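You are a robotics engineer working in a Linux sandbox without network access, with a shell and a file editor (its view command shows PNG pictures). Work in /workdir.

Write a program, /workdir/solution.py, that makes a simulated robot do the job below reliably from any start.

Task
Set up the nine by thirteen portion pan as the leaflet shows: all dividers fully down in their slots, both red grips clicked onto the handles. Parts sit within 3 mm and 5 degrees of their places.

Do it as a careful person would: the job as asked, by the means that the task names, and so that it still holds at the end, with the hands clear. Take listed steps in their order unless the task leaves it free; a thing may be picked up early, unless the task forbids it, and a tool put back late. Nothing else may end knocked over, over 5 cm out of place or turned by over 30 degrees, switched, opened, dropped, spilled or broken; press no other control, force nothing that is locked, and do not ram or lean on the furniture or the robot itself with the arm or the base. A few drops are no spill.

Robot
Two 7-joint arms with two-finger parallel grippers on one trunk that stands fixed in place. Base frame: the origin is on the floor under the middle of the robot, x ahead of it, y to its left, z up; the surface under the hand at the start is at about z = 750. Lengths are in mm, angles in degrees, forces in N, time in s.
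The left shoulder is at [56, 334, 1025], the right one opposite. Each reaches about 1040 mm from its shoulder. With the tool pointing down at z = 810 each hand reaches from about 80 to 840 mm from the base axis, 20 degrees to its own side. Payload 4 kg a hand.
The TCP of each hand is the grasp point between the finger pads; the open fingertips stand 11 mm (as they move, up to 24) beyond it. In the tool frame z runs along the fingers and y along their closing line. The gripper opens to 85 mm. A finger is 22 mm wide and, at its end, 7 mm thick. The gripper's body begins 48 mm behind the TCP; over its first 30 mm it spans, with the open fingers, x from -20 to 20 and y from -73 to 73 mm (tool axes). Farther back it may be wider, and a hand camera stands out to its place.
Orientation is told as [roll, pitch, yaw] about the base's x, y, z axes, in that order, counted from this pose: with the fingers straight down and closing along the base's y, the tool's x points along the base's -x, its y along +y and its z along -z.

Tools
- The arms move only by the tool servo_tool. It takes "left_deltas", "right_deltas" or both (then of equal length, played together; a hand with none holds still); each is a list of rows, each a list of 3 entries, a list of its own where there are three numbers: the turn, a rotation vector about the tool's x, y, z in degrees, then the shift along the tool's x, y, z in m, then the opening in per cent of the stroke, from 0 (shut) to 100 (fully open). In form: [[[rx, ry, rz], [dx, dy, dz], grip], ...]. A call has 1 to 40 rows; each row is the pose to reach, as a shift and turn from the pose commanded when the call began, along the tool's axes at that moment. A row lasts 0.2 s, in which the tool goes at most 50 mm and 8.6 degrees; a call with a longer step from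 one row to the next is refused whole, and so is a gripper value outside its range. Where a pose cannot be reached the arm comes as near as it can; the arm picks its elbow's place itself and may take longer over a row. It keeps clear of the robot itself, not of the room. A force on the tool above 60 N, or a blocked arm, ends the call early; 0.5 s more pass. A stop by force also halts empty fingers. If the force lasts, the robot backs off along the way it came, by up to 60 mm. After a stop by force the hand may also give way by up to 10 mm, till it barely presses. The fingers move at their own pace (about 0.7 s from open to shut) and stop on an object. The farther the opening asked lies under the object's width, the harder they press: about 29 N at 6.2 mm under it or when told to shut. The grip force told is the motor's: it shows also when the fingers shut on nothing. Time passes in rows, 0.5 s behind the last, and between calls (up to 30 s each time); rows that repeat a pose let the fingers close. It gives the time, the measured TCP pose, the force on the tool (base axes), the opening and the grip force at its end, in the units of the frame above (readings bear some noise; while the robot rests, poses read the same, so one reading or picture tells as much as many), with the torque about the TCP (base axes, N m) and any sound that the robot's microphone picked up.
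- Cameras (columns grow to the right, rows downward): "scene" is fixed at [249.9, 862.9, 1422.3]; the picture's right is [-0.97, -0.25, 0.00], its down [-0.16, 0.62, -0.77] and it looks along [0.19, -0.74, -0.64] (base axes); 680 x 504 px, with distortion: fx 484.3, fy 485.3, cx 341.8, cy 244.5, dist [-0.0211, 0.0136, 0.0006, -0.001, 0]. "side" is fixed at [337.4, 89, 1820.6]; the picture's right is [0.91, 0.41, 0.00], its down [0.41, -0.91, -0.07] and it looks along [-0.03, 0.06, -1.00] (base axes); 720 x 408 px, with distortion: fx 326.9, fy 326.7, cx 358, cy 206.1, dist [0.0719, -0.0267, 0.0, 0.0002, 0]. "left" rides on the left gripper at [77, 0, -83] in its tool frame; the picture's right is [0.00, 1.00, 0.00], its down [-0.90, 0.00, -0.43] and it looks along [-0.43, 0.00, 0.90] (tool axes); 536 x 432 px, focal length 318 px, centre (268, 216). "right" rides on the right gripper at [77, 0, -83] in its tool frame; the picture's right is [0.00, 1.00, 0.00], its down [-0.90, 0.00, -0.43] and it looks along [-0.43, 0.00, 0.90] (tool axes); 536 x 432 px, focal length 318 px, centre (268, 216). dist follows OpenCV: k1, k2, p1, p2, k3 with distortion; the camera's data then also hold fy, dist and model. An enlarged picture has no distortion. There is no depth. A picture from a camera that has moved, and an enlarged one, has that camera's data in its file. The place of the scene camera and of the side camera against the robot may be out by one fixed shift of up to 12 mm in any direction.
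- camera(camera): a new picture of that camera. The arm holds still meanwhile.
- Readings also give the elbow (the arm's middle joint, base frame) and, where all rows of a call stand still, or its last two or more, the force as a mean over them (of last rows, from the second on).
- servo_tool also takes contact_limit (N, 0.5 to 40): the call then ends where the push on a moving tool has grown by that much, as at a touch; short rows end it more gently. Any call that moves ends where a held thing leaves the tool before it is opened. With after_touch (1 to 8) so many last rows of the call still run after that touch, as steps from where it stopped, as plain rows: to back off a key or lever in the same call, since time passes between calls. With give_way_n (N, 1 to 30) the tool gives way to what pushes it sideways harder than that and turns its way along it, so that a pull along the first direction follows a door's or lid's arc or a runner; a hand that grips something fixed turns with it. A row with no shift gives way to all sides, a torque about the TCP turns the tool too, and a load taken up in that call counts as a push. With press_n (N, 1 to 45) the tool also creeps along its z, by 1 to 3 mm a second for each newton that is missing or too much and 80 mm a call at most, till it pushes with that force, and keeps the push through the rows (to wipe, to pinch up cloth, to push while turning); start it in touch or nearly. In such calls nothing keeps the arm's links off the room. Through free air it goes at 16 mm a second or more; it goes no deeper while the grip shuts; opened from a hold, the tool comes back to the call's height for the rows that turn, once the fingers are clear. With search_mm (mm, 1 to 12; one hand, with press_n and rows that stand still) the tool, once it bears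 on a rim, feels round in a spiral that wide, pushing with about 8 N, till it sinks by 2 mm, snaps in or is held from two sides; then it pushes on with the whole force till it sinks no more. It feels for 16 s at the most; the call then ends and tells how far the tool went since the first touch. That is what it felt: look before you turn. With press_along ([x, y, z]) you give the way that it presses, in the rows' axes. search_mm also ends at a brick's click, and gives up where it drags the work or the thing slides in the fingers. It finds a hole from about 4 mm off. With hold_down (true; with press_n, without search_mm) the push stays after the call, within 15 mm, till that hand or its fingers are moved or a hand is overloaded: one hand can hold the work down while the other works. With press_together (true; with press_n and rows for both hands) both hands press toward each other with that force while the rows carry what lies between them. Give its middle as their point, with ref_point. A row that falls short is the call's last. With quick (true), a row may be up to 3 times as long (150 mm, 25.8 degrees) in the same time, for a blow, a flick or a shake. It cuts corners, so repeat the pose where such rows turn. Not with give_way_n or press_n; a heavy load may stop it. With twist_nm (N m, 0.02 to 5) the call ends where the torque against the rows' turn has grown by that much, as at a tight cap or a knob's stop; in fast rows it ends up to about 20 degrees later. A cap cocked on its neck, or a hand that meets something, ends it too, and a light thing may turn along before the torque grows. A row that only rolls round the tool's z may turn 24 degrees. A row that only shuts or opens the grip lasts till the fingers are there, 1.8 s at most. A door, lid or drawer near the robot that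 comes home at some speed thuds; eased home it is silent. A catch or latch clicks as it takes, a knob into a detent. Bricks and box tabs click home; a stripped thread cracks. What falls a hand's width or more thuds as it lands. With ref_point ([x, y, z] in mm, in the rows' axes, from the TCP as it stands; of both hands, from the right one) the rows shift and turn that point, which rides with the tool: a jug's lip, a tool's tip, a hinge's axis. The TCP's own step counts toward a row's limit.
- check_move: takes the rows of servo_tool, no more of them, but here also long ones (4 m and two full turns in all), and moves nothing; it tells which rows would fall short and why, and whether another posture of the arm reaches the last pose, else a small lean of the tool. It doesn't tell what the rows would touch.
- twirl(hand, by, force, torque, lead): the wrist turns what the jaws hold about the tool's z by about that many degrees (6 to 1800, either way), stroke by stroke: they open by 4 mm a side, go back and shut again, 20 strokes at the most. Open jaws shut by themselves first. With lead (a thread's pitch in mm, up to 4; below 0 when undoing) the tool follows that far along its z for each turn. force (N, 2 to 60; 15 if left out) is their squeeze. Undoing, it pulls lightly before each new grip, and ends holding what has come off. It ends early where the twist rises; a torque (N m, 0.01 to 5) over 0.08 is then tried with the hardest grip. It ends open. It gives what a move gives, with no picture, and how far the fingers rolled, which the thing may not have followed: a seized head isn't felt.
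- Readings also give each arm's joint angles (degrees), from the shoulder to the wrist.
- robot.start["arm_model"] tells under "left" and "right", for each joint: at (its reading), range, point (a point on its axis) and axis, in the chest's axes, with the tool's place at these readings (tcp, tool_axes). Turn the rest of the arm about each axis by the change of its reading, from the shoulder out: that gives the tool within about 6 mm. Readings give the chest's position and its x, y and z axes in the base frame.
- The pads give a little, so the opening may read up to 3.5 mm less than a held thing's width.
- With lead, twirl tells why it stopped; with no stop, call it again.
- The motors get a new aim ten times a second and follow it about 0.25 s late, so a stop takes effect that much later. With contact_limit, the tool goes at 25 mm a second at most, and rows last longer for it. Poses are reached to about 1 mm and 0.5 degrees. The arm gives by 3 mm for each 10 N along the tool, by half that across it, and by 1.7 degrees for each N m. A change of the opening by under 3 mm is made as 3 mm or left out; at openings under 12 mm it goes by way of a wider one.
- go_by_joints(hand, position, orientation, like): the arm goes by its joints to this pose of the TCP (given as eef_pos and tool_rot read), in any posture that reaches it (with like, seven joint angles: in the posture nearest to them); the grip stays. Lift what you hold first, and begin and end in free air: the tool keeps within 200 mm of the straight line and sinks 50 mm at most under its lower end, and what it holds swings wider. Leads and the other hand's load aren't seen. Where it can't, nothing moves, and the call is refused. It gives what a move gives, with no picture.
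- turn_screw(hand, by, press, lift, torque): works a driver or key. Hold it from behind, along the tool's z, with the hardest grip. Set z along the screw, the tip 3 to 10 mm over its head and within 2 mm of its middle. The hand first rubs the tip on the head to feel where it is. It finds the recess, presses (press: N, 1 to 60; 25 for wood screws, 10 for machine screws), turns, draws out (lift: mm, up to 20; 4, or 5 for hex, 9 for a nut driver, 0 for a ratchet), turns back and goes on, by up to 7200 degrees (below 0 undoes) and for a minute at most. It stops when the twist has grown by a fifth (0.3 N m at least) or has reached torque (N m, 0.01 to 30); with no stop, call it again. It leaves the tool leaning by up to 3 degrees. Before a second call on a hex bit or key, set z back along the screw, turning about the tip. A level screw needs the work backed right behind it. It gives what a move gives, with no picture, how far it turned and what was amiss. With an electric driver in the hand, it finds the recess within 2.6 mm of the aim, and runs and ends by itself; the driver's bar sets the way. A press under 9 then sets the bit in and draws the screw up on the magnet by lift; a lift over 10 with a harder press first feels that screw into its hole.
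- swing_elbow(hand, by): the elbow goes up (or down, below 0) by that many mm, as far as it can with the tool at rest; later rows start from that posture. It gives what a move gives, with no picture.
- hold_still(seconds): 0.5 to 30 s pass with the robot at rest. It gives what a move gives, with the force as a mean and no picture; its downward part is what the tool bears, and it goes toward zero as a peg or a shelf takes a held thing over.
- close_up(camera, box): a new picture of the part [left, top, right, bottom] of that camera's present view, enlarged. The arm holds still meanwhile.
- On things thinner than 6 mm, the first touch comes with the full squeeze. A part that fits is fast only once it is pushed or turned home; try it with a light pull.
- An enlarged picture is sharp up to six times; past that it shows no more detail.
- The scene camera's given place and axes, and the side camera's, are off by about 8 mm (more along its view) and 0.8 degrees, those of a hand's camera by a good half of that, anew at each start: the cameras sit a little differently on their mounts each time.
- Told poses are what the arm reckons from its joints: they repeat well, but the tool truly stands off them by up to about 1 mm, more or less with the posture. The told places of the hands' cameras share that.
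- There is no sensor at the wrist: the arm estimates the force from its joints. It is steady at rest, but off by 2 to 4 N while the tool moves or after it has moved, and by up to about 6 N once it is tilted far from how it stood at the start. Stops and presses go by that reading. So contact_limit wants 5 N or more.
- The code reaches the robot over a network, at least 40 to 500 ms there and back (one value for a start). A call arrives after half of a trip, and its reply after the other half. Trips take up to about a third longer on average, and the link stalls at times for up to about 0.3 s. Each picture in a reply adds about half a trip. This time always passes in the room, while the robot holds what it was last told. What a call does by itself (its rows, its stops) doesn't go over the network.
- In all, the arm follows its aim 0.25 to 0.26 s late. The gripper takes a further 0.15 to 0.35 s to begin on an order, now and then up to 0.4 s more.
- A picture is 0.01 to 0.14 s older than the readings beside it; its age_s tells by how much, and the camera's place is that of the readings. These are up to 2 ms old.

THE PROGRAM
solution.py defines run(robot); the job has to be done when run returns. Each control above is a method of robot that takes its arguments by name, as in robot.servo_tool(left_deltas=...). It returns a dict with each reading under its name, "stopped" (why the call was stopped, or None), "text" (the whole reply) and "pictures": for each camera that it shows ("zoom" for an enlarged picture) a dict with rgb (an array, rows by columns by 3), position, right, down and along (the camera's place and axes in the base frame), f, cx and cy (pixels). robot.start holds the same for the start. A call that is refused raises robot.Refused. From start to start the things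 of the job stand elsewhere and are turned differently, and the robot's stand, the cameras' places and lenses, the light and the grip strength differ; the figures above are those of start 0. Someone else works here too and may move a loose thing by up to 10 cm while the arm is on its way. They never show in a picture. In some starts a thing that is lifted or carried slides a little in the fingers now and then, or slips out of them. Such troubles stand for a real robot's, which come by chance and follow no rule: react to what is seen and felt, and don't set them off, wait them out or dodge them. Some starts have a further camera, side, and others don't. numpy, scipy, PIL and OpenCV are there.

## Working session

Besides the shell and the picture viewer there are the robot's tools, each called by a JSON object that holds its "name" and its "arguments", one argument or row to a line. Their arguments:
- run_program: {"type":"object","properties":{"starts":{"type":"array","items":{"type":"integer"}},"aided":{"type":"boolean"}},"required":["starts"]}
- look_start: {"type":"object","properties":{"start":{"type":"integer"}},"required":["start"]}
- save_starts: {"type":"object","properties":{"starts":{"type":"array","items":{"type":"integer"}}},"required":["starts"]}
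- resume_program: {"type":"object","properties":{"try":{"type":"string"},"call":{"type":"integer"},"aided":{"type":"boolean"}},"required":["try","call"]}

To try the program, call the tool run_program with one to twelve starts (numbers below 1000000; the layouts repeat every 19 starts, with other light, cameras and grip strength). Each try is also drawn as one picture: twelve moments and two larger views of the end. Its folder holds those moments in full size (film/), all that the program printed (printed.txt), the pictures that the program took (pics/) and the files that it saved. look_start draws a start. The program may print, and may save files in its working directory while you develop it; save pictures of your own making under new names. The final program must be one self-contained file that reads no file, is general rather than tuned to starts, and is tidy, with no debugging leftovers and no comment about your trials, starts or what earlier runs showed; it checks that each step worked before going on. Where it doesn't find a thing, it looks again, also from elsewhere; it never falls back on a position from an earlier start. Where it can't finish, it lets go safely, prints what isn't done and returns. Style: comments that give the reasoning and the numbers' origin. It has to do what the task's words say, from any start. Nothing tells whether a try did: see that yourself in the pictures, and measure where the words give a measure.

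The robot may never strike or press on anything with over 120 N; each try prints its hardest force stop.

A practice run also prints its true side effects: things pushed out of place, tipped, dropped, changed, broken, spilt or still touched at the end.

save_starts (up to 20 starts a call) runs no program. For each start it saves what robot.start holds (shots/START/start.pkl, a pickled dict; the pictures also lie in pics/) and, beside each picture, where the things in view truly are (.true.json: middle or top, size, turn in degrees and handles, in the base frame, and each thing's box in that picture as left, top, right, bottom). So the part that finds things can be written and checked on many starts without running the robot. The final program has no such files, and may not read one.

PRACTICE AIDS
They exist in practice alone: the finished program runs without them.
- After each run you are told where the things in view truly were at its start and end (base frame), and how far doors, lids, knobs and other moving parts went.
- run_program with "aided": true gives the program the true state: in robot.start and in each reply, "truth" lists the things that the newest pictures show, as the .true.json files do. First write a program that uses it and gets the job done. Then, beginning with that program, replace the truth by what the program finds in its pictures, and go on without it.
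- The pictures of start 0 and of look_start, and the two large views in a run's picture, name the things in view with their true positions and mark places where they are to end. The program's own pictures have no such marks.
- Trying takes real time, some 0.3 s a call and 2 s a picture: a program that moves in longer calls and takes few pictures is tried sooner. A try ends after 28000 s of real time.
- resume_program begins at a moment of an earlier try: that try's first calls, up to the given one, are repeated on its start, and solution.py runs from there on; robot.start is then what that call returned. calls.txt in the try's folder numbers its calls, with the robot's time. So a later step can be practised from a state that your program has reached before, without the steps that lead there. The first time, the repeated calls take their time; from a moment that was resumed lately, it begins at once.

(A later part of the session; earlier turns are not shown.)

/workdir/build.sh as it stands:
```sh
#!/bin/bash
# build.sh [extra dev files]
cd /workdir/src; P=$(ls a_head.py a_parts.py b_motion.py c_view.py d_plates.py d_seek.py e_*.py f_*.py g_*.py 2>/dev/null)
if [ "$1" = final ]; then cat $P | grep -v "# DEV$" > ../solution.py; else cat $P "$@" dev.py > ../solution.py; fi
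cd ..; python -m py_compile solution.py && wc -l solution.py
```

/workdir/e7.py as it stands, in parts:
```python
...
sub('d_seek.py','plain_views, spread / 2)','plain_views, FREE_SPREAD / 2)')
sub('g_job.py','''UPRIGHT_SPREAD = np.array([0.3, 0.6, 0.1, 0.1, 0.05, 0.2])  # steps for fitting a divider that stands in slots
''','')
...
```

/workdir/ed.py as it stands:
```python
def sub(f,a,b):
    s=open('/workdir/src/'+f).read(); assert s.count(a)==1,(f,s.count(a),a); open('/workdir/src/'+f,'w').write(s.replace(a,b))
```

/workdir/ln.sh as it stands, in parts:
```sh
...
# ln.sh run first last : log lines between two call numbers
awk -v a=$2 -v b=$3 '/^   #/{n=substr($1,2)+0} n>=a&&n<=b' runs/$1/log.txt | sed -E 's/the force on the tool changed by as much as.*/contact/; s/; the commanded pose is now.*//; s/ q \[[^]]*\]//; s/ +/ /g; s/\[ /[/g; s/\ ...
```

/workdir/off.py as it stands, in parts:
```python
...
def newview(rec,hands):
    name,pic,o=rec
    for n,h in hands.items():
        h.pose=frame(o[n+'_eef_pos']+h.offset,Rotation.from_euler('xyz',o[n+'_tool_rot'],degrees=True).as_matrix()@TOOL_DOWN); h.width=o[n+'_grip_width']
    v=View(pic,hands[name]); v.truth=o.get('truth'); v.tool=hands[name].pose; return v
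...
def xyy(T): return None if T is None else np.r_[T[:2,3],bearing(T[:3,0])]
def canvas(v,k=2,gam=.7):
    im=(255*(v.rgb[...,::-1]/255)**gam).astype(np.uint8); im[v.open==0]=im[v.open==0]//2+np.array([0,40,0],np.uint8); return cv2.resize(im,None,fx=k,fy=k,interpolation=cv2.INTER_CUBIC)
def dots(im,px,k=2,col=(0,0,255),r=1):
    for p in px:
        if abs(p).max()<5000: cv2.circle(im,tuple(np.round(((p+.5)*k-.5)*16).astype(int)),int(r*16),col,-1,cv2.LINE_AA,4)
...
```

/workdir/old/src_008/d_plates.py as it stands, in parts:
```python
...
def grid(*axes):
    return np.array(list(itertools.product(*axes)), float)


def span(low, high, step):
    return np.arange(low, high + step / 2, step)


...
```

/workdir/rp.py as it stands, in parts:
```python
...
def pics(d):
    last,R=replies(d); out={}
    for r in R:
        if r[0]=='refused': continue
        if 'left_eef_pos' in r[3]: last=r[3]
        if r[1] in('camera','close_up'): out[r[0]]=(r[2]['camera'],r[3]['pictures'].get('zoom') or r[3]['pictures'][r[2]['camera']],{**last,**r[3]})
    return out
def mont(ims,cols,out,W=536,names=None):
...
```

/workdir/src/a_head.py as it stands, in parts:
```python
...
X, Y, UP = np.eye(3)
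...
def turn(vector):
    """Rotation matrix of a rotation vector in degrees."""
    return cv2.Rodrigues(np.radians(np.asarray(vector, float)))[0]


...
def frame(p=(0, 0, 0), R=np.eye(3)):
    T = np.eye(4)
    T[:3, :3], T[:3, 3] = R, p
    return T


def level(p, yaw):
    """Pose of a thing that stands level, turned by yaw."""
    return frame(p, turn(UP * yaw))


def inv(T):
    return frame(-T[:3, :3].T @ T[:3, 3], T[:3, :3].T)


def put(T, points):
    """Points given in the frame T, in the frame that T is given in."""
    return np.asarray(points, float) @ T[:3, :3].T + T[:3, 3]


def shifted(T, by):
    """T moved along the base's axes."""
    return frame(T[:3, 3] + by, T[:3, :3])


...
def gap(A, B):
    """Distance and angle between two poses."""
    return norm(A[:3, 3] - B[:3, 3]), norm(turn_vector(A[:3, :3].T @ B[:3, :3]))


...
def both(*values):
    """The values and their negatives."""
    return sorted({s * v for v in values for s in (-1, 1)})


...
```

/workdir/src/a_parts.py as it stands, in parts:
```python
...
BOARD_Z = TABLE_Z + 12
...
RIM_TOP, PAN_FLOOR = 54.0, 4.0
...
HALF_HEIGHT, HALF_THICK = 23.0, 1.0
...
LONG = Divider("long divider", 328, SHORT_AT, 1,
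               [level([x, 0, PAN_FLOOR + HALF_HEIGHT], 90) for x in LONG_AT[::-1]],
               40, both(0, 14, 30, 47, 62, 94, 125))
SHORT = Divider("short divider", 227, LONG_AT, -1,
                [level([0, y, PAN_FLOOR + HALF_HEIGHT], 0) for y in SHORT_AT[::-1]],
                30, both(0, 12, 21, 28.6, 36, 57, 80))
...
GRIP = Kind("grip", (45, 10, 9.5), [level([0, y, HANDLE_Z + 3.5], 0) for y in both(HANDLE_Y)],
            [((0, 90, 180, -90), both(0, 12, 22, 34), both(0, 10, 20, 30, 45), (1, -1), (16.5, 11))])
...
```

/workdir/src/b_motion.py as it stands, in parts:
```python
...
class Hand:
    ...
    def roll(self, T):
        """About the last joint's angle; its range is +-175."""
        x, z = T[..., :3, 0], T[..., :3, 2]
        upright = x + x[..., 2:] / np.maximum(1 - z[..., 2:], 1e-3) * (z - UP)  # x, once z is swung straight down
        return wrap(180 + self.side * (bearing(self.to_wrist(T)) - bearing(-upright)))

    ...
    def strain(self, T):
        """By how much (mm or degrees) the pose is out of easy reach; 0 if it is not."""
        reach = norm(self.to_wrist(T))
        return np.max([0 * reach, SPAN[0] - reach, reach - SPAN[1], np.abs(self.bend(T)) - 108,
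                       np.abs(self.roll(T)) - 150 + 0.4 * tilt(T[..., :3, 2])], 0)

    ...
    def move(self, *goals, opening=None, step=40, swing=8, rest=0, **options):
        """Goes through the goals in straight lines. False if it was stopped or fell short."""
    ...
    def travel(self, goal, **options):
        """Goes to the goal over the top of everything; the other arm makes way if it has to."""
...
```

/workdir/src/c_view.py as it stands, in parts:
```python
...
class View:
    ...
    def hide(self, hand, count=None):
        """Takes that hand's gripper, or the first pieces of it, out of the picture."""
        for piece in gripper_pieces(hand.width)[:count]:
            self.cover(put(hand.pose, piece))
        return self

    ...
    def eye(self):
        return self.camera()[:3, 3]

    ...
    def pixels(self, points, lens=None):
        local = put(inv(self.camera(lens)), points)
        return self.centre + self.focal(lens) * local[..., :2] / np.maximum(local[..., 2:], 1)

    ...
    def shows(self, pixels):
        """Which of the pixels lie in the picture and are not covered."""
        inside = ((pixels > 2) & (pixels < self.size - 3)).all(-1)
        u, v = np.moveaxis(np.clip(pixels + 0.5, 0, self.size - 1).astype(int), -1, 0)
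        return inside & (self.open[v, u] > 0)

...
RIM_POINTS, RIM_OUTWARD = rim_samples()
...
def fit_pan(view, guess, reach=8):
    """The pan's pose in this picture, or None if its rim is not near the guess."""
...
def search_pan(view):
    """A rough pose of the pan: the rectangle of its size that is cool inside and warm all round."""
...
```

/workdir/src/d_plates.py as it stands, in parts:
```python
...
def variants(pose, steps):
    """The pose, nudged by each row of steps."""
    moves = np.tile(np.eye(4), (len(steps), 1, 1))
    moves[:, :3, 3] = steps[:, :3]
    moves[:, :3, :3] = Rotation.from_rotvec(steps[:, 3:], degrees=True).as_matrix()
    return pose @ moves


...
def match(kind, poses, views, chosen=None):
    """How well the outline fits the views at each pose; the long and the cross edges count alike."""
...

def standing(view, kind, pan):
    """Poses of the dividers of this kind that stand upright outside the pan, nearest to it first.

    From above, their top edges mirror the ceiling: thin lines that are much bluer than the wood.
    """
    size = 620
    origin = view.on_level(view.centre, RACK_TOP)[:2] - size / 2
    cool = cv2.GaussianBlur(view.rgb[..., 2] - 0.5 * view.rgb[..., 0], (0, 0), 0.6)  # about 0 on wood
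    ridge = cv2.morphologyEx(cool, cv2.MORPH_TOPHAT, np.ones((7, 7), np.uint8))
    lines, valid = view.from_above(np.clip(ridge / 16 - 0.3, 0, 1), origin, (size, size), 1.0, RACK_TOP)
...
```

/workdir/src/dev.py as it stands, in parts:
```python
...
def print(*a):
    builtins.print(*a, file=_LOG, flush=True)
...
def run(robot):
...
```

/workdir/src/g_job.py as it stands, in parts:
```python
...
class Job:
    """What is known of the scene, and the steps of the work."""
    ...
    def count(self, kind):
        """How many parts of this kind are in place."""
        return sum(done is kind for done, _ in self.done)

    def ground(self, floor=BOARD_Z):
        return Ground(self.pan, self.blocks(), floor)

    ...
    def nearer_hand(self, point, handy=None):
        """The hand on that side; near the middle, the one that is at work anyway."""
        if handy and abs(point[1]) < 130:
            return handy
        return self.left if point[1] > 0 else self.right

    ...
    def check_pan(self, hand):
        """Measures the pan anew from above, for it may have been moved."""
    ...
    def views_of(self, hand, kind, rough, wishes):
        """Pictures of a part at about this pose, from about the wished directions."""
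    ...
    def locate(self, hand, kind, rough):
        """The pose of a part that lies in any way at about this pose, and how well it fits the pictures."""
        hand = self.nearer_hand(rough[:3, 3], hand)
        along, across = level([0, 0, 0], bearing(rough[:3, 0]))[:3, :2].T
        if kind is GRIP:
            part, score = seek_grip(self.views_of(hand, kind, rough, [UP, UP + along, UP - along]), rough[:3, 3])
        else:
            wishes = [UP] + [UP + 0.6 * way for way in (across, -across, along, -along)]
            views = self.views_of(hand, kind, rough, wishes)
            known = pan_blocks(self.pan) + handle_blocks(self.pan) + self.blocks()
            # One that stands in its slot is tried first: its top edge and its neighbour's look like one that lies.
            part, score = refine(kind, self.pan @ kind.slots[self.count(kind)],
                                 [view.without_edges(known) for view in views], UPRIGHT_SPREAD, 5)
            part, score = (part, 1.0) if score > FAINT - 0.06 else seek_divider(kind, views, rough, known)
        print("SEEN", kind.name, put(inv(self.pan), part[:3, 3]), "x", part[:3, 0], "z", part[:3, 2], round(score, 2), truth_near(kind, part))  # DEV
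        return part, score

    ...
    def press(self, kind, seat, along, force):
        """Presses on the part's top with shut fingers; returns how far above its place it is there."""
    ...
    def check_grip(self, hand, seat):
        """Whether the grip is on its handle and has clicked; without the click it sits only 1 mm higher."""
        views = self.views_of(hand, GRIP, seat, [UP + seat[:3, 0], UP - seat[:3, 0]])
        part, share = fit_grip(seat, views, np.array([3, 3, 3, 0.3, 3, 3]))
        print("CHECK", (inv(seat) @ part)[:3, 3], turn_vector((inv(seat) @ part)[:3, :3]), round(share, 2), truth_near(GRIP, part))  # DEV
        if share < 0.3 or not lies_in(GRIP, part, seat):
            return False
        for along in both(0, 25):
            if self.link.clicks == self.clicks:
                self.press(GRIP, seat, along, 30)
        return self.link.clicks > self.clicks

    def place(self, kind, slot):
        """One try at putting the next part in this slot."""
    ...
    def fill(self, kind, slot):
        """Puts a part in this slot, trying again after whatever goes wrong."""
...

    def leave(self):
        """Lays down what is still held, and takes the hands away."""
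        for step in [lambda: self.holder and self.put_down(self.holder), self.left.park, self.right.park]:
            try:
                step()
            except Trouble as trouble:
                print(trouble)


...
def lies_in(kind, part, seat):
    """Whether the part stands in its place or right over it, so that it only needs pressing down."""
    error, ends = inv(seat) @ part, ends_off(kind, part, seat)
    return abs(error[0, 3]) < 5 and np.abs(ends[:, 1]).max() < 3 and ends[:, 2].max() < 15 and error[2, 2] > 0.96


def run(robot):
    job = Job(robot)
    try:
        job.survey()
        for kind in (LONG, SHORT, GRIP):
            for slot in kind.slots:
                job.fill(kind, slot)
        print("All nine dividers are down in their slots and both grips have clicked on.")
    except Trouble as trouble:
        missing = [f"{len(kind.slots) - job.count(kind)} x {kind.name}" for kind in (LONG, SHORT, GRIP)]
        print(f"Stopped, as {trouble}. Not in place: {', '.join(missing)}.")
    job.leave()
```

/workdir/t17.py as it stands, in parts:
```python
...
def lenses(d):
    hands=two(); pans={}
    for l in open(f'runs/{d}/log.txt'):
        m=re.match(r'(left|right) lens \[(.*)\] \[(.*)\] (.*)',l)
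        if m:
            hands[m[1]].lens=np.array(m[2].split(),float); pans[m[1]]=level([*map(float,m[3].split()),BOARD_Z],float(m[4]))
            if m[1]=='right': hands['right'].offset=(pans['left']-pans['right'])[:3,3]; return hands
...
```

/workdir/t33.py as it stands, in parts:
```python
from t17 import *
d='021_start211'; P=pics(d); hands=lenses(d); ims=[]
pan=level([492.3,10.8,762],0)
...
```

```bash
cd /workdir && cat > t35.py <<'EOF'
from t17 import *
d='021_start211'; P=pics(d); hands=lenses(d); L=hands['left']
pan=level([494.6,10.1,BOARD_Z],-0.127)
cal=[newview(P[k],hands) for k in (6,8,10,12,14)]
print([ (k,P[k][0]) for k in P if k>370])
ex=[newview(P[k],hands) for k in (409,411)]
ims=[]
for v in ex:
    im=canvas(v,1); dots(im,v.pixels(put(pan,RIM_POINTS)),1,(0,255,0)); dots(im,v.pixels(put(pan,np.c_[np.linspace(-53,53,20),np.full(20,200),np.full(20,46.5)])),1,(255,255,0)); ims.append(im)
    print(v.eye, v.f)
mont(ims,2,'v/a.png',700)
for k in sorted(P):
    if P[k][0]=='left' and P[k][1]['f']<330 and k>14:
        v=newview(P[k],hands).hide(hands['right']); q=fit_pan(v,pan)
        if q is not None: print(k,v.eye.round(),xyy(q))
EOF
python t35.py
```

```text
[(371, 'right'), (373, 'right'), (376, 'right'), (380, 'right'), (382, 'right'), (384, 'left'), (386, 'left'), (388, 'left'), (390, 'left'), (392, 'left'), (394, 'left'), (400, 'left'), (402, 'left'), (405, 'left'), (409, 'left'), (411, 'left'), (414, 'left'), (416, 'left'), (418, 'left'), (420, 'left'), (422, 'left'), (425, 'left'), (431, 'left'), (433, 'left'), (436, 'left'), (439, 'left'), (442, 'left'), (446, 'left'), (448, 'left')]
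[ 664.58  270.29 1005.71] 731.9
[ 315.62  207.49 1006.02] 708.4
36 [ 469.   40. 1136.] [493.42   9.8   -0.11]
70 [ 468.   42. 1137.] [494.05   9.85  -0.09]
104 [ 468.   41. 1136.] [494.39   9.94  -0.07]
384 [ 470.   41. 1138.] [494.46   9.78   0.01]
386 [ 378.   12. 1177.] [494.42   9.52  -0.11]
414 [ 469.   41. 1136.] [494.43   9.46  -0.06]
416 [ 378.   11. 1176.] [494.17   9.09  -0.11]
```

View /workdir/v/a.png

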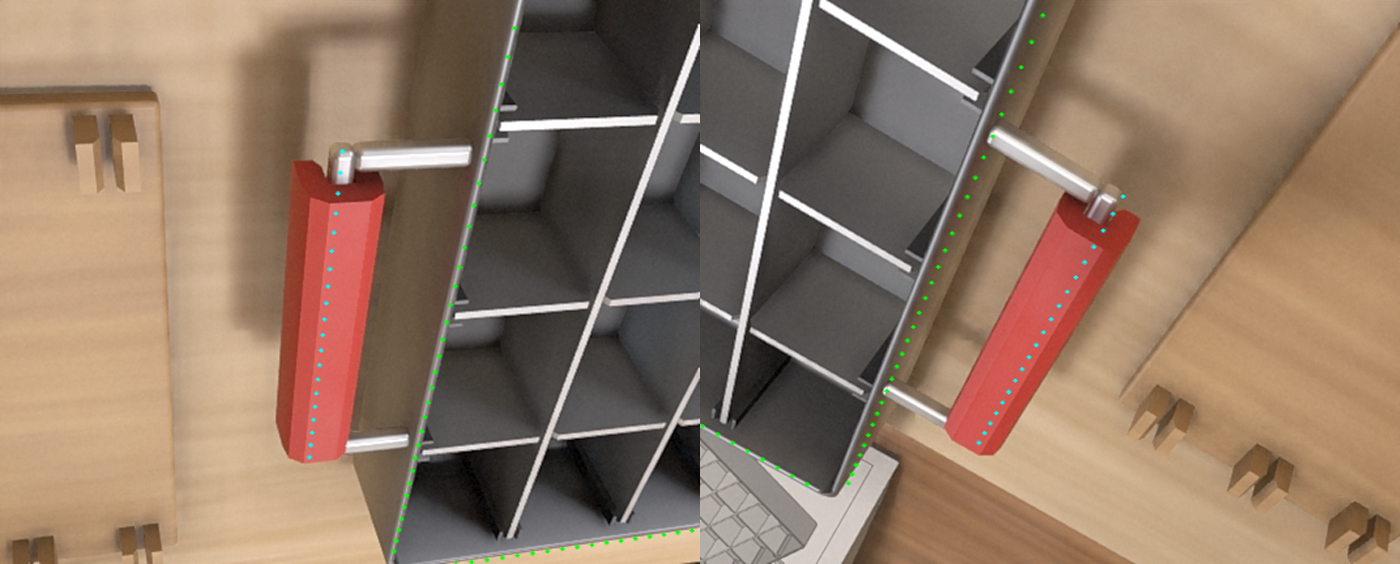

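```bash
cd /workdir && python - <<'EOF'
from ed import sub
# ---- E
sub('g_job.py', """        if share < 0.3 or not lies_in(GRIP, part, seat):
            return False
        for along in both(0, 25):
            if self.link.clicks == self.clicks:
                self.press(GRIP, seat, along, 30)
        return self.link.clicks > self.clicks
""", """        for along in both(0, 25):
            if self.link.clicks == self.clicks and share > 0.3 and lies_in(GRIP, part, seat):
                self.press(GRIP, seat, along, 30)
        # Two slanting views may misjudge its height by 10 mm; the click tells the rest.
        return self.link.clicks > self.clicks and share > 0.3 and gap(part, seat)[0] < 15
""")
# ---- D
sub('g_job.py', """    def ground(self, floor=BOARD_Z):
""", """    def open_slots(self, kind):
        return [slot for slot in kind.slots if not any(slot is filled for _, filled in self.done)]

    def ground(self, floor=BOARD_Z):
""")
sub('g_job.py', "self.pan @ kind.slots[self.count(kind)],", "self.pan @ self.open_slots(kind)[0],")
sub('g_job.py', """    def leave(self):
""", """    def inspect(self, kind):
        \"\"\"Looks at the dividers from both sides, where a raised end shows; returns the slot of one that has risen.\"\"\"
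        hand, across = self.nearer_hand(self.pan[:3, 3]), (self.pan @ kind.slots[0])[:3, 1]
        self.check_pan(hand)
        views = self.views_of(hand, kind, shifted(self.pan, UP * RIM_TOP), [UP + 0.6 * across, UP - 0.6 * across])
        lifts = [lift_in_slot(kind, slot, views, self.pan) for slot in kind.slots]
        print("INSPECT", kind.name, np.array(lifts))  # DEV
        return kind.slots[np.argmax(lifts)] if max(lifts) > 4 else None

    def fill_all(self, kind):
        \"\"\"Puts in all parts of this kind; a divider that has risen since its check is done again.\"\"\"
        for slot in kind.slots:
            self.fill(kind, slot)
        for _ in range(0 if kind is GRIP else 3):
            slot = self.inspect(kind)
            if slot is None:
                break
            print(f"a {kind.name} looks raised; trying again")
            self.done = [entry for entry in self.done if entry[1] is not slot]
            self.lost = self.pan @ slot
            self.fill(kind, slot)

    def leave(self):
""")
sub('g_job.py', """            for slot in kind.slots:
                job.fill(kind, slot)
""", """            job.fill_all(kind)
""")
sub('d_plates.py', """def standing(view, kind, pan):
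""", """def lift_in_slot(kind, slot, views, pans):
    \"\"\"How high the higher end of a divider stands in its slot, by its top edge; pans is each view's pose of the pan.\"\"\"
    ends = grid(span(0, 54, 1.5), span(0, 54, 1.5))
    steps = np.zeros((len(ends), 6))
    steps[:, 2], steps[:, 4] = ends.mean(1), np.degrees((ends[:, 0] - ends[:, 1]) / (2 * kind.half))
    top = kind.points[:, 2] == HALF_HEIGHT
    scores = np.mean([match(kind, variants(pan @ slot, steps), [view], top) for view, pan in zip(views, pans)], 0)
    print("   lift", ends[scores.argmax()], round(scores[0], 2), round(scores.max(), 2))  # DEV
    # Where nothing fits much better, it is where it was felt to be.
    return ends[scores.argmax()].max() * (scores.max() > scores[0] + 0.1)


def standing(view, kind, pan):
""")
sub('g_job.py', """        lifts = [lift_in_slot(kind, slot, views, self.pan) for slot in kind.slots]
""", """        # Slanting views may be off by some millimetres, so each is judged by the rim that it shows.
        pans = [self.pan if pan is None else pan for pan in (fit_pan(view, self.pan) for view in views)]
        print("   pans", [(inv(self.pan) @ pan)[:2, 3] for pan in pans])  # DEV
        lifts = [lift_in_slot(kind, slot, views, pans) for slot in kind.slots]
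""")
EOF
./build.sh && python - <<'EOF'
import sys; sys.argv=['x']
from t17 import *
d='021_start222'; P=pics(d); hands=lenses(d)
vs=[newview(P[k],hands).hide(hands['left' if P[k][0]=='right' else 'right']) for k in (339,369)]
pans=[fit_pan(v,search_pan(v)) for v in vs]
for K in (LONG,SHORT):
    print([lift_in_slot(K,s,vs,pans) for s in K.slots])
EOF
```

```text
2235 solution.py
   lift [3. 3.] 0.71 0.75
   lift [1.5 9. ] 0.8 0.86
   lift [0. 0.] 0.74 0.74
[0.0, 0.0, 0.0]
   lift [15. 48.] 0.16 0.9
   lift [1.5 6. ] 0.77 0.85
   lift [13.5  0. ] 0.82 0.83
   lift [0. 0.] 0.71 0.71
   lift [1.5 1.5] 0.79 0.8
   lift [0. 0.] 0.78 0.78
[48.0, 0.0, 0.0, 0.0, 0.0, 0.0]
```

{"name": "run_program", "arguments": {
  "starts": [230,232,234,241]
}}

```text
start 230: the program ran to its end; ended at 952 s after 463 calls; force stops 0; side effects: none; picture: runs/022_start230/film.png
truly, at the start (base frame, mm): portion pan middle [492.0, 10.0, 789.0], turned -90.0 degrees; long divider middle [443.0, 343.0, 793.0], turned 0.0 degrees; long divider middle [443.0, 303.0, 793.0], turned 0.0 degrees; long divider middle [443.0, 263.0, 793.0], turned 0.0 degrees; short divider middle [384.0, -240.0, 793.0], turned 0.0 degrees; short divider middle [383.0, -270.0, 793.0], turned 0.0 degrees; short divider middle [383.0, -300.0, 793.0], turned 0.0 degrees; short divider middle [383.0, -330.0, 793.0], turned 0.0 degrees; short divider middle [383.0, -360.0, 793.0], turned 0.0 degrees; short divider middle [383.0, -390.0, 793.0], turned 0.0 degrees; silicone grip middle [288.0, 75.0, 771.0], turned 24.0 degrees; silicone grip middle [295.0, -31.0, 771.0], turned -100.0 degrees; short divider holder middle [383.0, -315.0, 773.0], turned -90.0 degrees; pan leaflet middle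 [747.0, -22.0, 883.0], turned -90.0 degrees; beech pastry board middle [442.0, -12.0, 756.0], turned -90.0 degrees; long divider holder middle [443.0, 303.0, 773.0], turned -90.0 degrees
truly, at the end (base frame, mm): portion pan middle [492.0, 9.0, 789.0], turned -90.0 degrees; long divider middle [435.0, 10.0, 789.0], turned -90.0 degrees; long divider middle [492.0, 9.0, 789.0], turned -90.0 degrees; long divider middle [549.0, 9.0, 789.0], turned -90.0 degrees; short divider middle [493.0, 127.0, 789.0], turned 0.0 degrees; short divider middle [493.0, 80.0, 789.0], turned 0.0 degrees; short divider middle [492.0, 33.0, 789.0], turned 0.0 degrees; short divider middle [492.0, -15.0, 789.0], turned 0.0 degrees; short divider middle [492.0, -61.0, 789.0], turned 0.0 degrees; short divider middle [492.0, -109.0, 789.0], turned 0.0 degrees; silicone grip middle [493.0, 209.0, 812.0], turned 90.0 degrees; silicone grip middle [492.0, -191.0, 812.0], turned -90.0 degrees; plastic measure middle [510.0, -734.0, 753.0], turned 178.0 degrees; short divider holder middle [383.0, -315.0, 773.0], turned -90.0 degrees; plastic measure middle [690.0, -710.0, 752.0], turned 10.0 degrees; long divider holder middle [443.0, 303.0, 773.0], turned -90.0 degrees
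a long divider looks raised; trying again
All nine dividers are down in their slots and both grips have clicked on.

start 232: the program ran to its end; ended at 993 s after 486 calls; force stops 0; side effects: none; picture: runs/022_start232/film.png
truly, at the start (base frame, mm): portion pan middle [599.0, -41.0, 789.0], turned -90.0 degrees; long divider middle [549.0, 292.0, 793.0], turned 0.0 degrees; long divider middle [549.0, 252.0, 793.0], turned 0.0 degrees; long divider middle [549.0, 212.0, 793.0], turned 0.0 degrees; short divider middle [491.0, -291.0, 793.0], turned 0.0 degrees; short divider middle [491.0, -321.0, 793.0], turned 0.0 degrees; short divider middle [491.0, -351.0, 793.0], turned 0.0 degrees; short divider middle [491.0, -381.0, 793.0], turned 0.0 degrees; short divider middle [491.0, -411.0, 793.0], turned 0.0 degrees; short divider middle [491.0, -441.0, 793.0], turned 0.0 degrees; silicone grip middle [397.0, 99.0, 771.0], turned -16.0 degrees; silicone grip middle [448.0, -135.0, 771.0], turned 13.0 degrees; short divider holder middle [491.0, -366.0, 773.0], turned -90.0 degrees; beech pastry board middle [549.0, -63.0, 756.0], turned -90.0 degrees; long divider holder middle [549.0, 252.0, 773.0], turned -90.0 degrees
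truly, at the end (base frame, mm): portion pan middle [599.0, -42.0, 789.0], turned -90.0 degrees; long divider middle [542.0, -42.0, 789.0], turned -90.0 degrees; long divider middle [599.0, -42.0, 789.0], turned -90.0 degrees; long divider middle [656.0, -42.0, 789.0], turned -90.0 degrees; short divider middle [599.0, 76.0, 789.0], turned 0.0 degrees; short divider middle [599.0, 28.0, 789.0], turned 0.0 degrees; short divider middle [599.0, -19.0, 789.0], turned 0.0 degrees; short divider middle [600.0, -66.0, 789.0], turned 0.0 degrees; short divider middle [599.0, -113.0, 789.0], turned 0.0 degrees; short divider middle [599.0, -160.0, 789.0], turned 0.0 degrees; silicone grip middle [599.0, 158.0, 812.0], turned -90.0 degrees; silicone grip middle [600.0, -242.0, 812.0], turned 90.0 degrees; short divider holder middle [491.0, -369.0, 773.0], turned -90.0 degrees; plastic measure middle [610.0, -734.0, 753.0], turned 178.0 degrees
a long divider slipped out of the left hand; trying again
All nine dividers are down in their slots and both grips have clicked on.

start 234: the program ran to its end; ended at 1172 s after 541 calls; force stops 0; side effects: none; picture: runs/022_start234/film.png
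truly, at the start (base frame, mm): portion pan middle [595.0, 34.0, 789.0], turned -90.0 degrees; long divider middle [547.0, 367.0, 793.0], turned 0.0 degrees; long divider middle [547.0, 327.0, 793.0], turned 0.0 degrees; long divider middle [547.0, 287.0, 793.0], turned 0.0 degrees; short divider middle [486.0, -215.0, 793.0], turned 0.0 degrees; short divider middle [485.0, -245.0, 793.0], turned 0.0 degrees; short divider middle [485.0, -275.0, 793.0], turned 0.0 degrees; short divider middle [485.0, -305.0, 793.0], turned 0.0 degrees; short divider middle [485.0, -335.0, 793.0], turned 0.0 degrees; short divider middle [485.0, -365.0, 793.0], turned 0.0 degrees; silicone grip middle [386.0, 134.0, 771.0], turned 17.0 degrees; silicone grip middle [418.0, -19.0, 771.0], turned -59.0 degrees; short divider holder middle [485.0, -290.0, 773.0], turned -90.0 degrees; beech pastry board middle [545.0, 12.0, 756.0], turned -90.0 degrees; long divider holder middle [547.0, 327.0, 773.0], turned -90.0 degrees
truly, at the end (base frame, mm): portion pan middle [596.0, 33.0, 789.0], turned -90.0 degrees; long divider middle [538.0, 34.0, 789.0], turned -90.0 degrees; long divider middle [596.0, 33.0, 789.0], turned -90.0 degrees; long divider middle [653.0, 33.0, 789.0], turned -90.0 degrees; short divider middle [597.0, 151.0, 789.0], turned 0.0 degrees; short divider middle [597.0, 104.0, 789.0], turned 0.0 degrees; short divider middle [596.0, 56.0, 789.0], turned 0.0 degrees; short divider middle [596.0, 9.0, 789.0], turned 0.0 degrees; short divider middle [595.0, -38.0, 789.0], turned 0.0 degrees; short divider middle [595.0, -85.0, 789.0], turned 0.0 degrees; silicone grip middle [597.0, 233.0, 812.0], turned 90.0 degrees; silicone grip middle [594.0, -167.0, 812.0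], turned -90.0 degrees; plastic measure middle [610.0, -684.0, 753.0], turned 178.0 degrees; long divider holder middle [547.0, 327.0, 773.0], turned -90.0 degrees; short divider holder middle [485.0, -294.0, 773.0], turned -90.0 degrees
a short divider slipped out of the right hand; trying again
a short divider looks raised; trying again
a short divider looks raised; trying again
a short divider looks raised; trying again
All nine dividers are down in their slots and both grips have clicked on.

start 241: the program ran to its end; ended at 899 s after 468 calls; force stops 0; side effects: none; picture: runs/022_start241/film.png
truly, at the start (base frame, mm): portion pan middle [645.0, 143.0, 789.0], turned -90.0 degrees; long divider middle [595.0, 476.0, 793.0], turned 0.0 degrees; long divider middle [595.0, 436.0, 793.0], turned 0.0 degrees; long divider middle [595.0, 396.0, 793.0], turned 0.0 degrees; short divider middle [537.0, -107.0, 793.0], turned 0.0 degrees; short divider middle [537.0, -137.0, 793.0], turned 0.0 degrees; short divider middle [537.0, -167.0, 793.0], turned 0.0 degrees; short divider middle [537.0, -197.0, 793.0], turned 0.0 degrees; short divider middle [537.0, -227.0, 793.0], turned 0.0 degrees; short divider middle [537.0, -257.0, 793.0], turned 0.0 degrees; silicone grip middle [472.0, 221.0, 771.0], turned 141.0 degrees; silicone grip middle [435.0, 101.0, 771.0], turned 1.0 degrees; short divider holder middle [537.0, -182.0, 773.0], turned -90.0 degrees; beech pastry board middle [595.0, 121.0, 756.0], turned -90.0 degrees; long divider holder middle [595.0, 436.0, 773.0], turned -90.0 degrees
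truly, at the end (base frame, mm): portion pan middle [646.0, 144.0, 789.0], turned -90.0 degrees; long divider middle [589.0, 144.0, 789.0], turned -90.0 degrees; long divider middle [646.0, 144.0, 789.0], turned -90.0 degrees; long divider middle [703.0, 144.0, 789.0], turned -90.0 degrees; short divider middle [646.0, 262.0, 789.0], turned 0.0 degrees; short divider middle [646.0, 215.0, 789.0], turned 0.0 degrees; short divider middle [646.0, 168.0, 789.0], turned 0.0 degrees; short divider middle [646.0, 120.0, 789.0], turned 0.0 degrees; short divider middle [646.0, 73.0, 789.0], turned 0.0 degrees; short divider middle [647.0, 26.0, 789.0], turned 0.0 degrees; silicone grip middle [646.0, 344.0, 812.0], turned 90.0 degrees; silicone grip middle [646.0, -56.0, 812.0], turned -90.0 degrees; long divider holder middle [595.0, 439.0, 773.0], turned -90.0 degrees; plastic measure middle [660.0, -584.0, 753.0], turned 178.0 degrees
a short divider slipped out of the right hand; trying again
the grip is no longer where it was; trying again
All nine dividers are down in their slots and both grips have clicked on.
```

```bash
cd /workdir && for s in 230 232 234 241; do echo == $s; grep -E "^   lift|^   pans|INSPECT|CAUGHT" runs/022_start$s/log.txt | sed -E 's/ +/ /g' | tr '\n' ';' | sed 's/INSPECT/\nINSPECT/g; s/ pans/\n pans/g'; echo; done; grep -h PRESS runs/022*/log.txt | awk '{print $4}' | sort -n | tr '\n' ' '
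```

```text
== 230

 pans [array([1.2, 0.5]), array([-0.5, -0.2])]; lift [3. 4.5] 0.69 0.8; lift [1.5 1.5] 0.76 0.79; lift [0. 0.] 0.79 0.79;
INSPECT long divider [4.5 0. 0. ];
 pans [array([1.4, 0.3]), array([-0.3, -0.5])]; lift [3. 4.5] 0.71 0.8; lift [1.5 1.5] 0.78 0.79; lift [0. 0.] 0.79 0.79;
INSPECT long divider [0. 0. 0.];
 pans [array([0. , 0.4]), array([ 0.2, -0.5])]; lift [3. 4.5] 0.74 0.81; lift [3. 3.] 0.74 0.75; lift [0. 0.] 0.79 0.79; lift [0. 1.5] 0.78 0.79; lift [0. 0.] 0.77 0.77; lift [0. 0.] 0.71 0.71;
INSPECT short divider [0. 0. 0. 0. 0. 0.];
== 232

 pans [array([-0.8, 0.4]), array([-0.4, 0.2])]; lift [1.5 1.5] 0.75 0.83; lift [4.5 3. ] 0.78 0.78; lift [0. 0.] 0.85 0.85;
INSPECT long divider [0. 0. 0.];CAUGHT [44.2 26.7] 0.0 [0. 0.];
 pans [array([ 0.1, -0.4]), array([0.1, 1.3])]; lift [3. 4.5] 0.79 0.87; lift [0. 0.] 0.87 0.87; lift [0. 0.] 0.89 0.89; lift [0. 0.] 0.89 0.89; lift [0. 0.] 0.88 0.88; lift [0. 0.] 0.86 0.86;
INSPECT short divider [0. 0. 0. 0. 0. 0.];
== 234

 pans [array([-0.4, -0.2]), array([ 0.4, -0.1])]; lift [0. 0.] 0.74 0.74; lift [0. 0.] 0.78 0.78; lift [3. 3.] 0.8 0.81;
INSPECT long divider [0. 0. 0.];
 pans [array([0.7, 1.2]), array([-0. , -0.6])]; lift [4.5 3. ] 0.66 0.85; lift [1.5 3. ] 0.77 0.8; lift [1.5 3. ] 0.79 0.82; lift [0. 0.] 0.83 0.83; lift [0. 0.] 0.82 0.82; lift [1.5 0. ] 0.81 0.86;
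INSPECT short divider [4.5 0. 0. 0. 0. 0. ];
 pans [array([0.5, 0.9]), array([-0.3, -1.3])]; lift [4.5 4.5] 0.65 0.84; lift [3. 1.5] 0.75 0.79; lift [1.5 3. ] 0.8 0.82; lift [0. 0.] 0.81 0.81; lift [0. 0.] 0.82 0.82; lift [0. 1.5] 0.78 0.85;
INSPECT short divider [4.5 0. 0. 0. 0. 0. ];
 pans [array([0.7, 0.8]), array([ 0.2, -1.5])]; lift [4.5 4.5] 0.66 0.84; lift [3. 3.] 0.76 0.79; lift [3. 1.5] 0.81 0.82; lift [0. 0.] 0.81 0.81; lift [0. 1.5] 0.79 0.8; lift [0. 1.5] 0.78 0.86;
INSPECT short divider [4.5 0. 0. 0. 0. 0. ];
== 241

 pans [array([0.4, 0.3]), array([0.8, 0.3])]; lift [0. 0.] 0.81 0.81; lift [0. 0.] 0.85 0.85; lift [0. 0.] 0.87 0.87;
INSPECT long divider [0. 0. 0.];CAUGHT [37.4 38.7] 0.0 [0. 0.];
 pans [array([0.5, 1. ]), array([ 1., -1.])]; lift [0. 1.5] 0.77 0.82; lift [1.5 0. ] 0.78 0.82; lift [3. 0.] 0.8 0.84; lift [1.5 0. ] 0.81 0.81; lift [0. 1.5] 0.75 0.75; lift [4.5 1.5] 0.72 0.81;
INSPECT short divider [0. 0. 0. 0. 0. 0.];
-0.8 -0.8 -0.8 -0.8 -0.7 -0.7 -0.6 -0.6 -0.6 -0.5 -0.5 -0.5 -0.4 -0.4 -0.4 -0.4 -0.4 -0.4 -0.4 -0.4 -0.4 -0.4 -0.3 -0.3 -0.3 -0.3 -0.3 -0.3 -0.3 -0.3 -0.3 -0.3 -0.3 -0.3 -0.3 -0.2 -0.2 -0.2 -0.2 -0.2 -0.2 -0.2 -0.2 -0.2 -0.2 -0.2 -0.2 -0.2 -0.2 -0.2 -0.1 -0.1 -0.1 -0.1 -0.1 -0.1 -0.1 -0.1 -0.1 -0.1 -0.1 -0.1 -0.1 -0.1 -0.1 -0.1 -0.1 -0.1 -0.1 0.0 0.0 0.1 0.1 0.1 0.1 0.1 0.1 0.1 0.1 0.2 0.2 
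```

```bash
cd /workdir && cat > t36.py <<'EOF'
from t17 import *
res={}
for d in sorted(glob.glob('runs/02[2-9]_*')):
    d=d[5:]; P=pics(d); hands=lenses(d); recent=[]
    for l in open(f'runs/{d}/log.txt'):
        m=re.match(r'\s+#(\d+) camera',l)
        if m: recent.append(int(m[1]))
        if l.startswith('INSPECT'):
            K=LONG if 'long' in l else SHORT
            vs=[newview(P[k],hands).hide(hands['left' if P[k][0]=='right' else 'right']) for k in recent[-3:]]
            pan=fit_pan(vs[0],search_pan(vs[0])); vs=vs[1:]
            pans=[fit_pan(v,pan) for v in vs]
            if any(p is None for p in pans): print(d,'no pan'); continue
            top=K.points[:,2]==HALF_HEIGHT
            for s in K.slots:
                for h in (0,3,5,8,12,20,30,45):
                    T=s@frame(-UP*h/2,turn(Y*np.degrees(h/2/K.half)))
                    sc=[np.mean([match(K,(p@T)[None],[v],top&(e*K.points[:,0]>K.half/3))[0] for v,p in zip(vs,pans)]) for e in (-1,1)]
                    res.setdefault((K.name,h),[]).append(min(sc))
for k,r in res.items(): print(k,len(r),np.percentile(r,[0,10,50,90,100]))
EOF
python t36.py; python - <<'EOF'
import re,subprocess
d='022_start234'; rec=[]
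for l in open(f'/workdir/runs/{d}/log.txt'):
    m=re.match(r'\s+#(\d+) camera',l)
    if m: rec.append(m[1])
    if l.startswith('INSPECT short'): break
subprocess.run(f'cd /workdir && python rp.py 2 800 {d}:{rec[-2]},{rec[-1]}',shell=True)
EOF
```

```text
('long divider', 0) 15 [0.68 0.71 0.73 0.83 0.87]
('long divider', 3) 15 [0.7  0.71 0.78 0.84 0.86]
('long divider', 5) 15 [0.71 0.75 0.81 0.83 0.86]
('long divider', 8) 15 [0.47 0.61 0.7  0.82 0.87]
('long divider', 12) 15 [0.31 0.33 0.42 0.64 0.76]
('long divider', 20) 15 [0.06 0.07 0.22 0.47 0.5 ]
('long divider', 30) 15 [0.1  0.13 0.19 0.45 0.5 ]
('long divider', 45) 15 [0.29 0.32 0.37 0.46 0.53]
('short divider', 0) 36 [0.59 0.7  0.76 0.84 0.88]
('short divider', 3) 36 [0.63 0.69 0.78 0.84 0.87]
('short divider', 5) 36 [0.65 0.7  0.76 0.82 0.84]
('short divider', 8) 36 [0.45 0.53 0.64 0.73 0.85]
('short divider', 12) 36 [0.2  0.28 0.41 0.51 0.61]
('short divider', 20) 36 [0.05 0.06 0.17 0.38 0.4 ]
('short divider', 30) 36 [0.05 0.06 0.13 0.25 0.4 ]
('short divider', 45) 36 [0.14 0.2  0.28 0.35 0.5 ]
```

View /workdir/v/a.png

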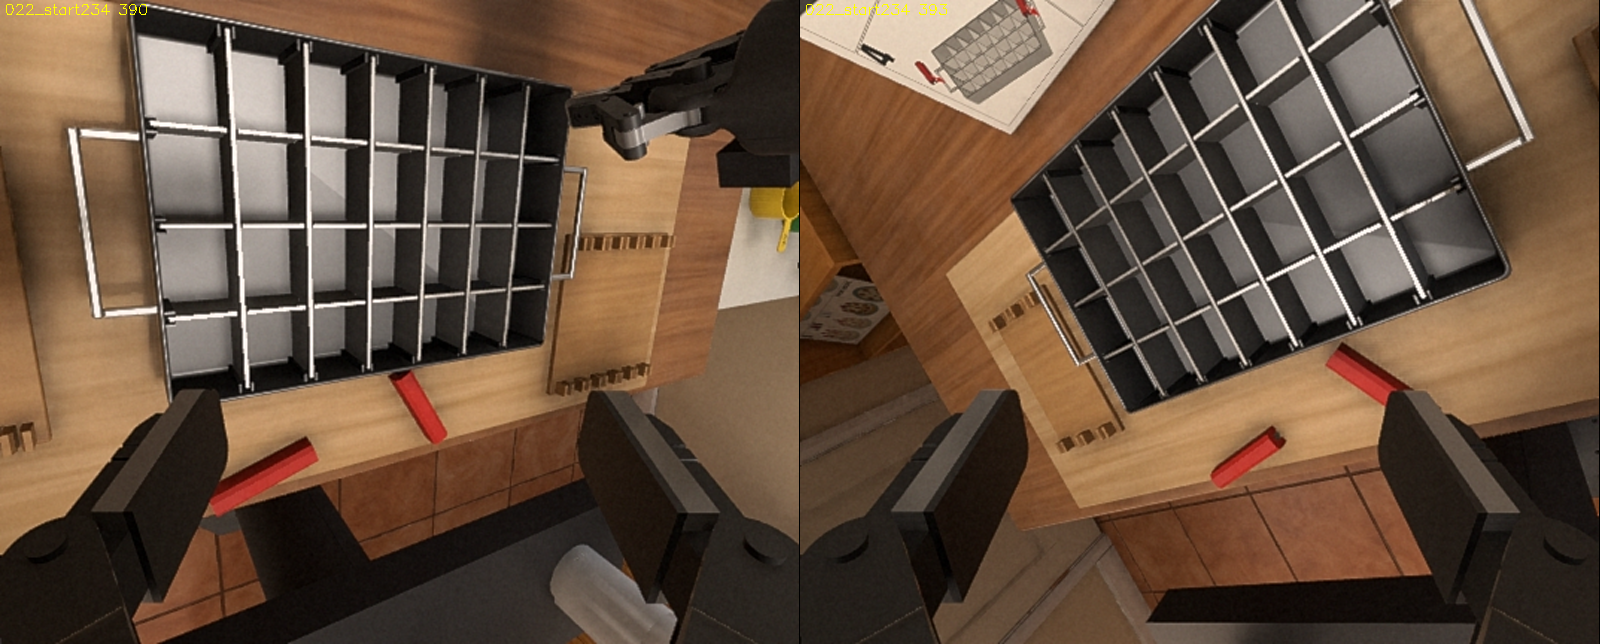

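```bash
cd /workdir && python - <<'EOF'
from ed import sub
sub('g_job.py', """        return kind.slots[np.argmax(lifts)] if max(lifts) > 4 else None
""", """        return kind.slots[np.argmax(lifts)] if max(lifts) > 7 else None  # the play in a slot can look like 5 mm
""")
EOF
cat > src/x_raise.py <<'EOF'


# dev: raise one end of a divider before the inspection
_inspect=Job.inspect
RAISED=set()
def inspect(self,kind):
    if kind not in RAISED:
        RAISED.add(kind); rng=np.random.default_rng(int(self.link.robot.start['pictures']['left']['rgb'].sum())+len(RAISED))
        k=rng.integers(len(kind.slots)); seat=self.pan@kind.slots[k]; h=rng.uniform(20,48)
        along=(125 if kind is LONG else 80)*rng.choice([-1,1])
        opts=[(hand.strain(seat@hold.pose)+0.02*abs(hand.roll(seat@hold.pose))+.1*abs(hold.lean),i,hand,hold) for hand in self.hands for i,hold in enumerate(kind.holds) if hold.roll==0 and hold.along==along and hold.depth==15 and abs(hold.lean)<=10]
        _,_,hand,hold=min(opts,key=lambda o:o[:2]); tool=seat@hold.pose
        hand.travel(shifted(tool,UP*60),opening=16); hand.move(tool,step=8,contact_limit=8); hand.move(opening=0)
        s=np.sign(along); hinge=seat@frame([-s*kind.half,0,-23])
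        hand.move(hinge@frame(R=turn(Y*-s*np.degrees(h/2/kind.half)))@inv(hinge)@tool,step=3,contact_limit=15)
        hand.move(opening=16); hand.move(shifted(hand.aim,UP*50)); print('FORCED raise',kind.name,k,round(h),along)
    return _inspect(self,kind)
Job.inspect=inspect
EOF
./build.sh x_raise.py
```

```text
2253 solution.py
```

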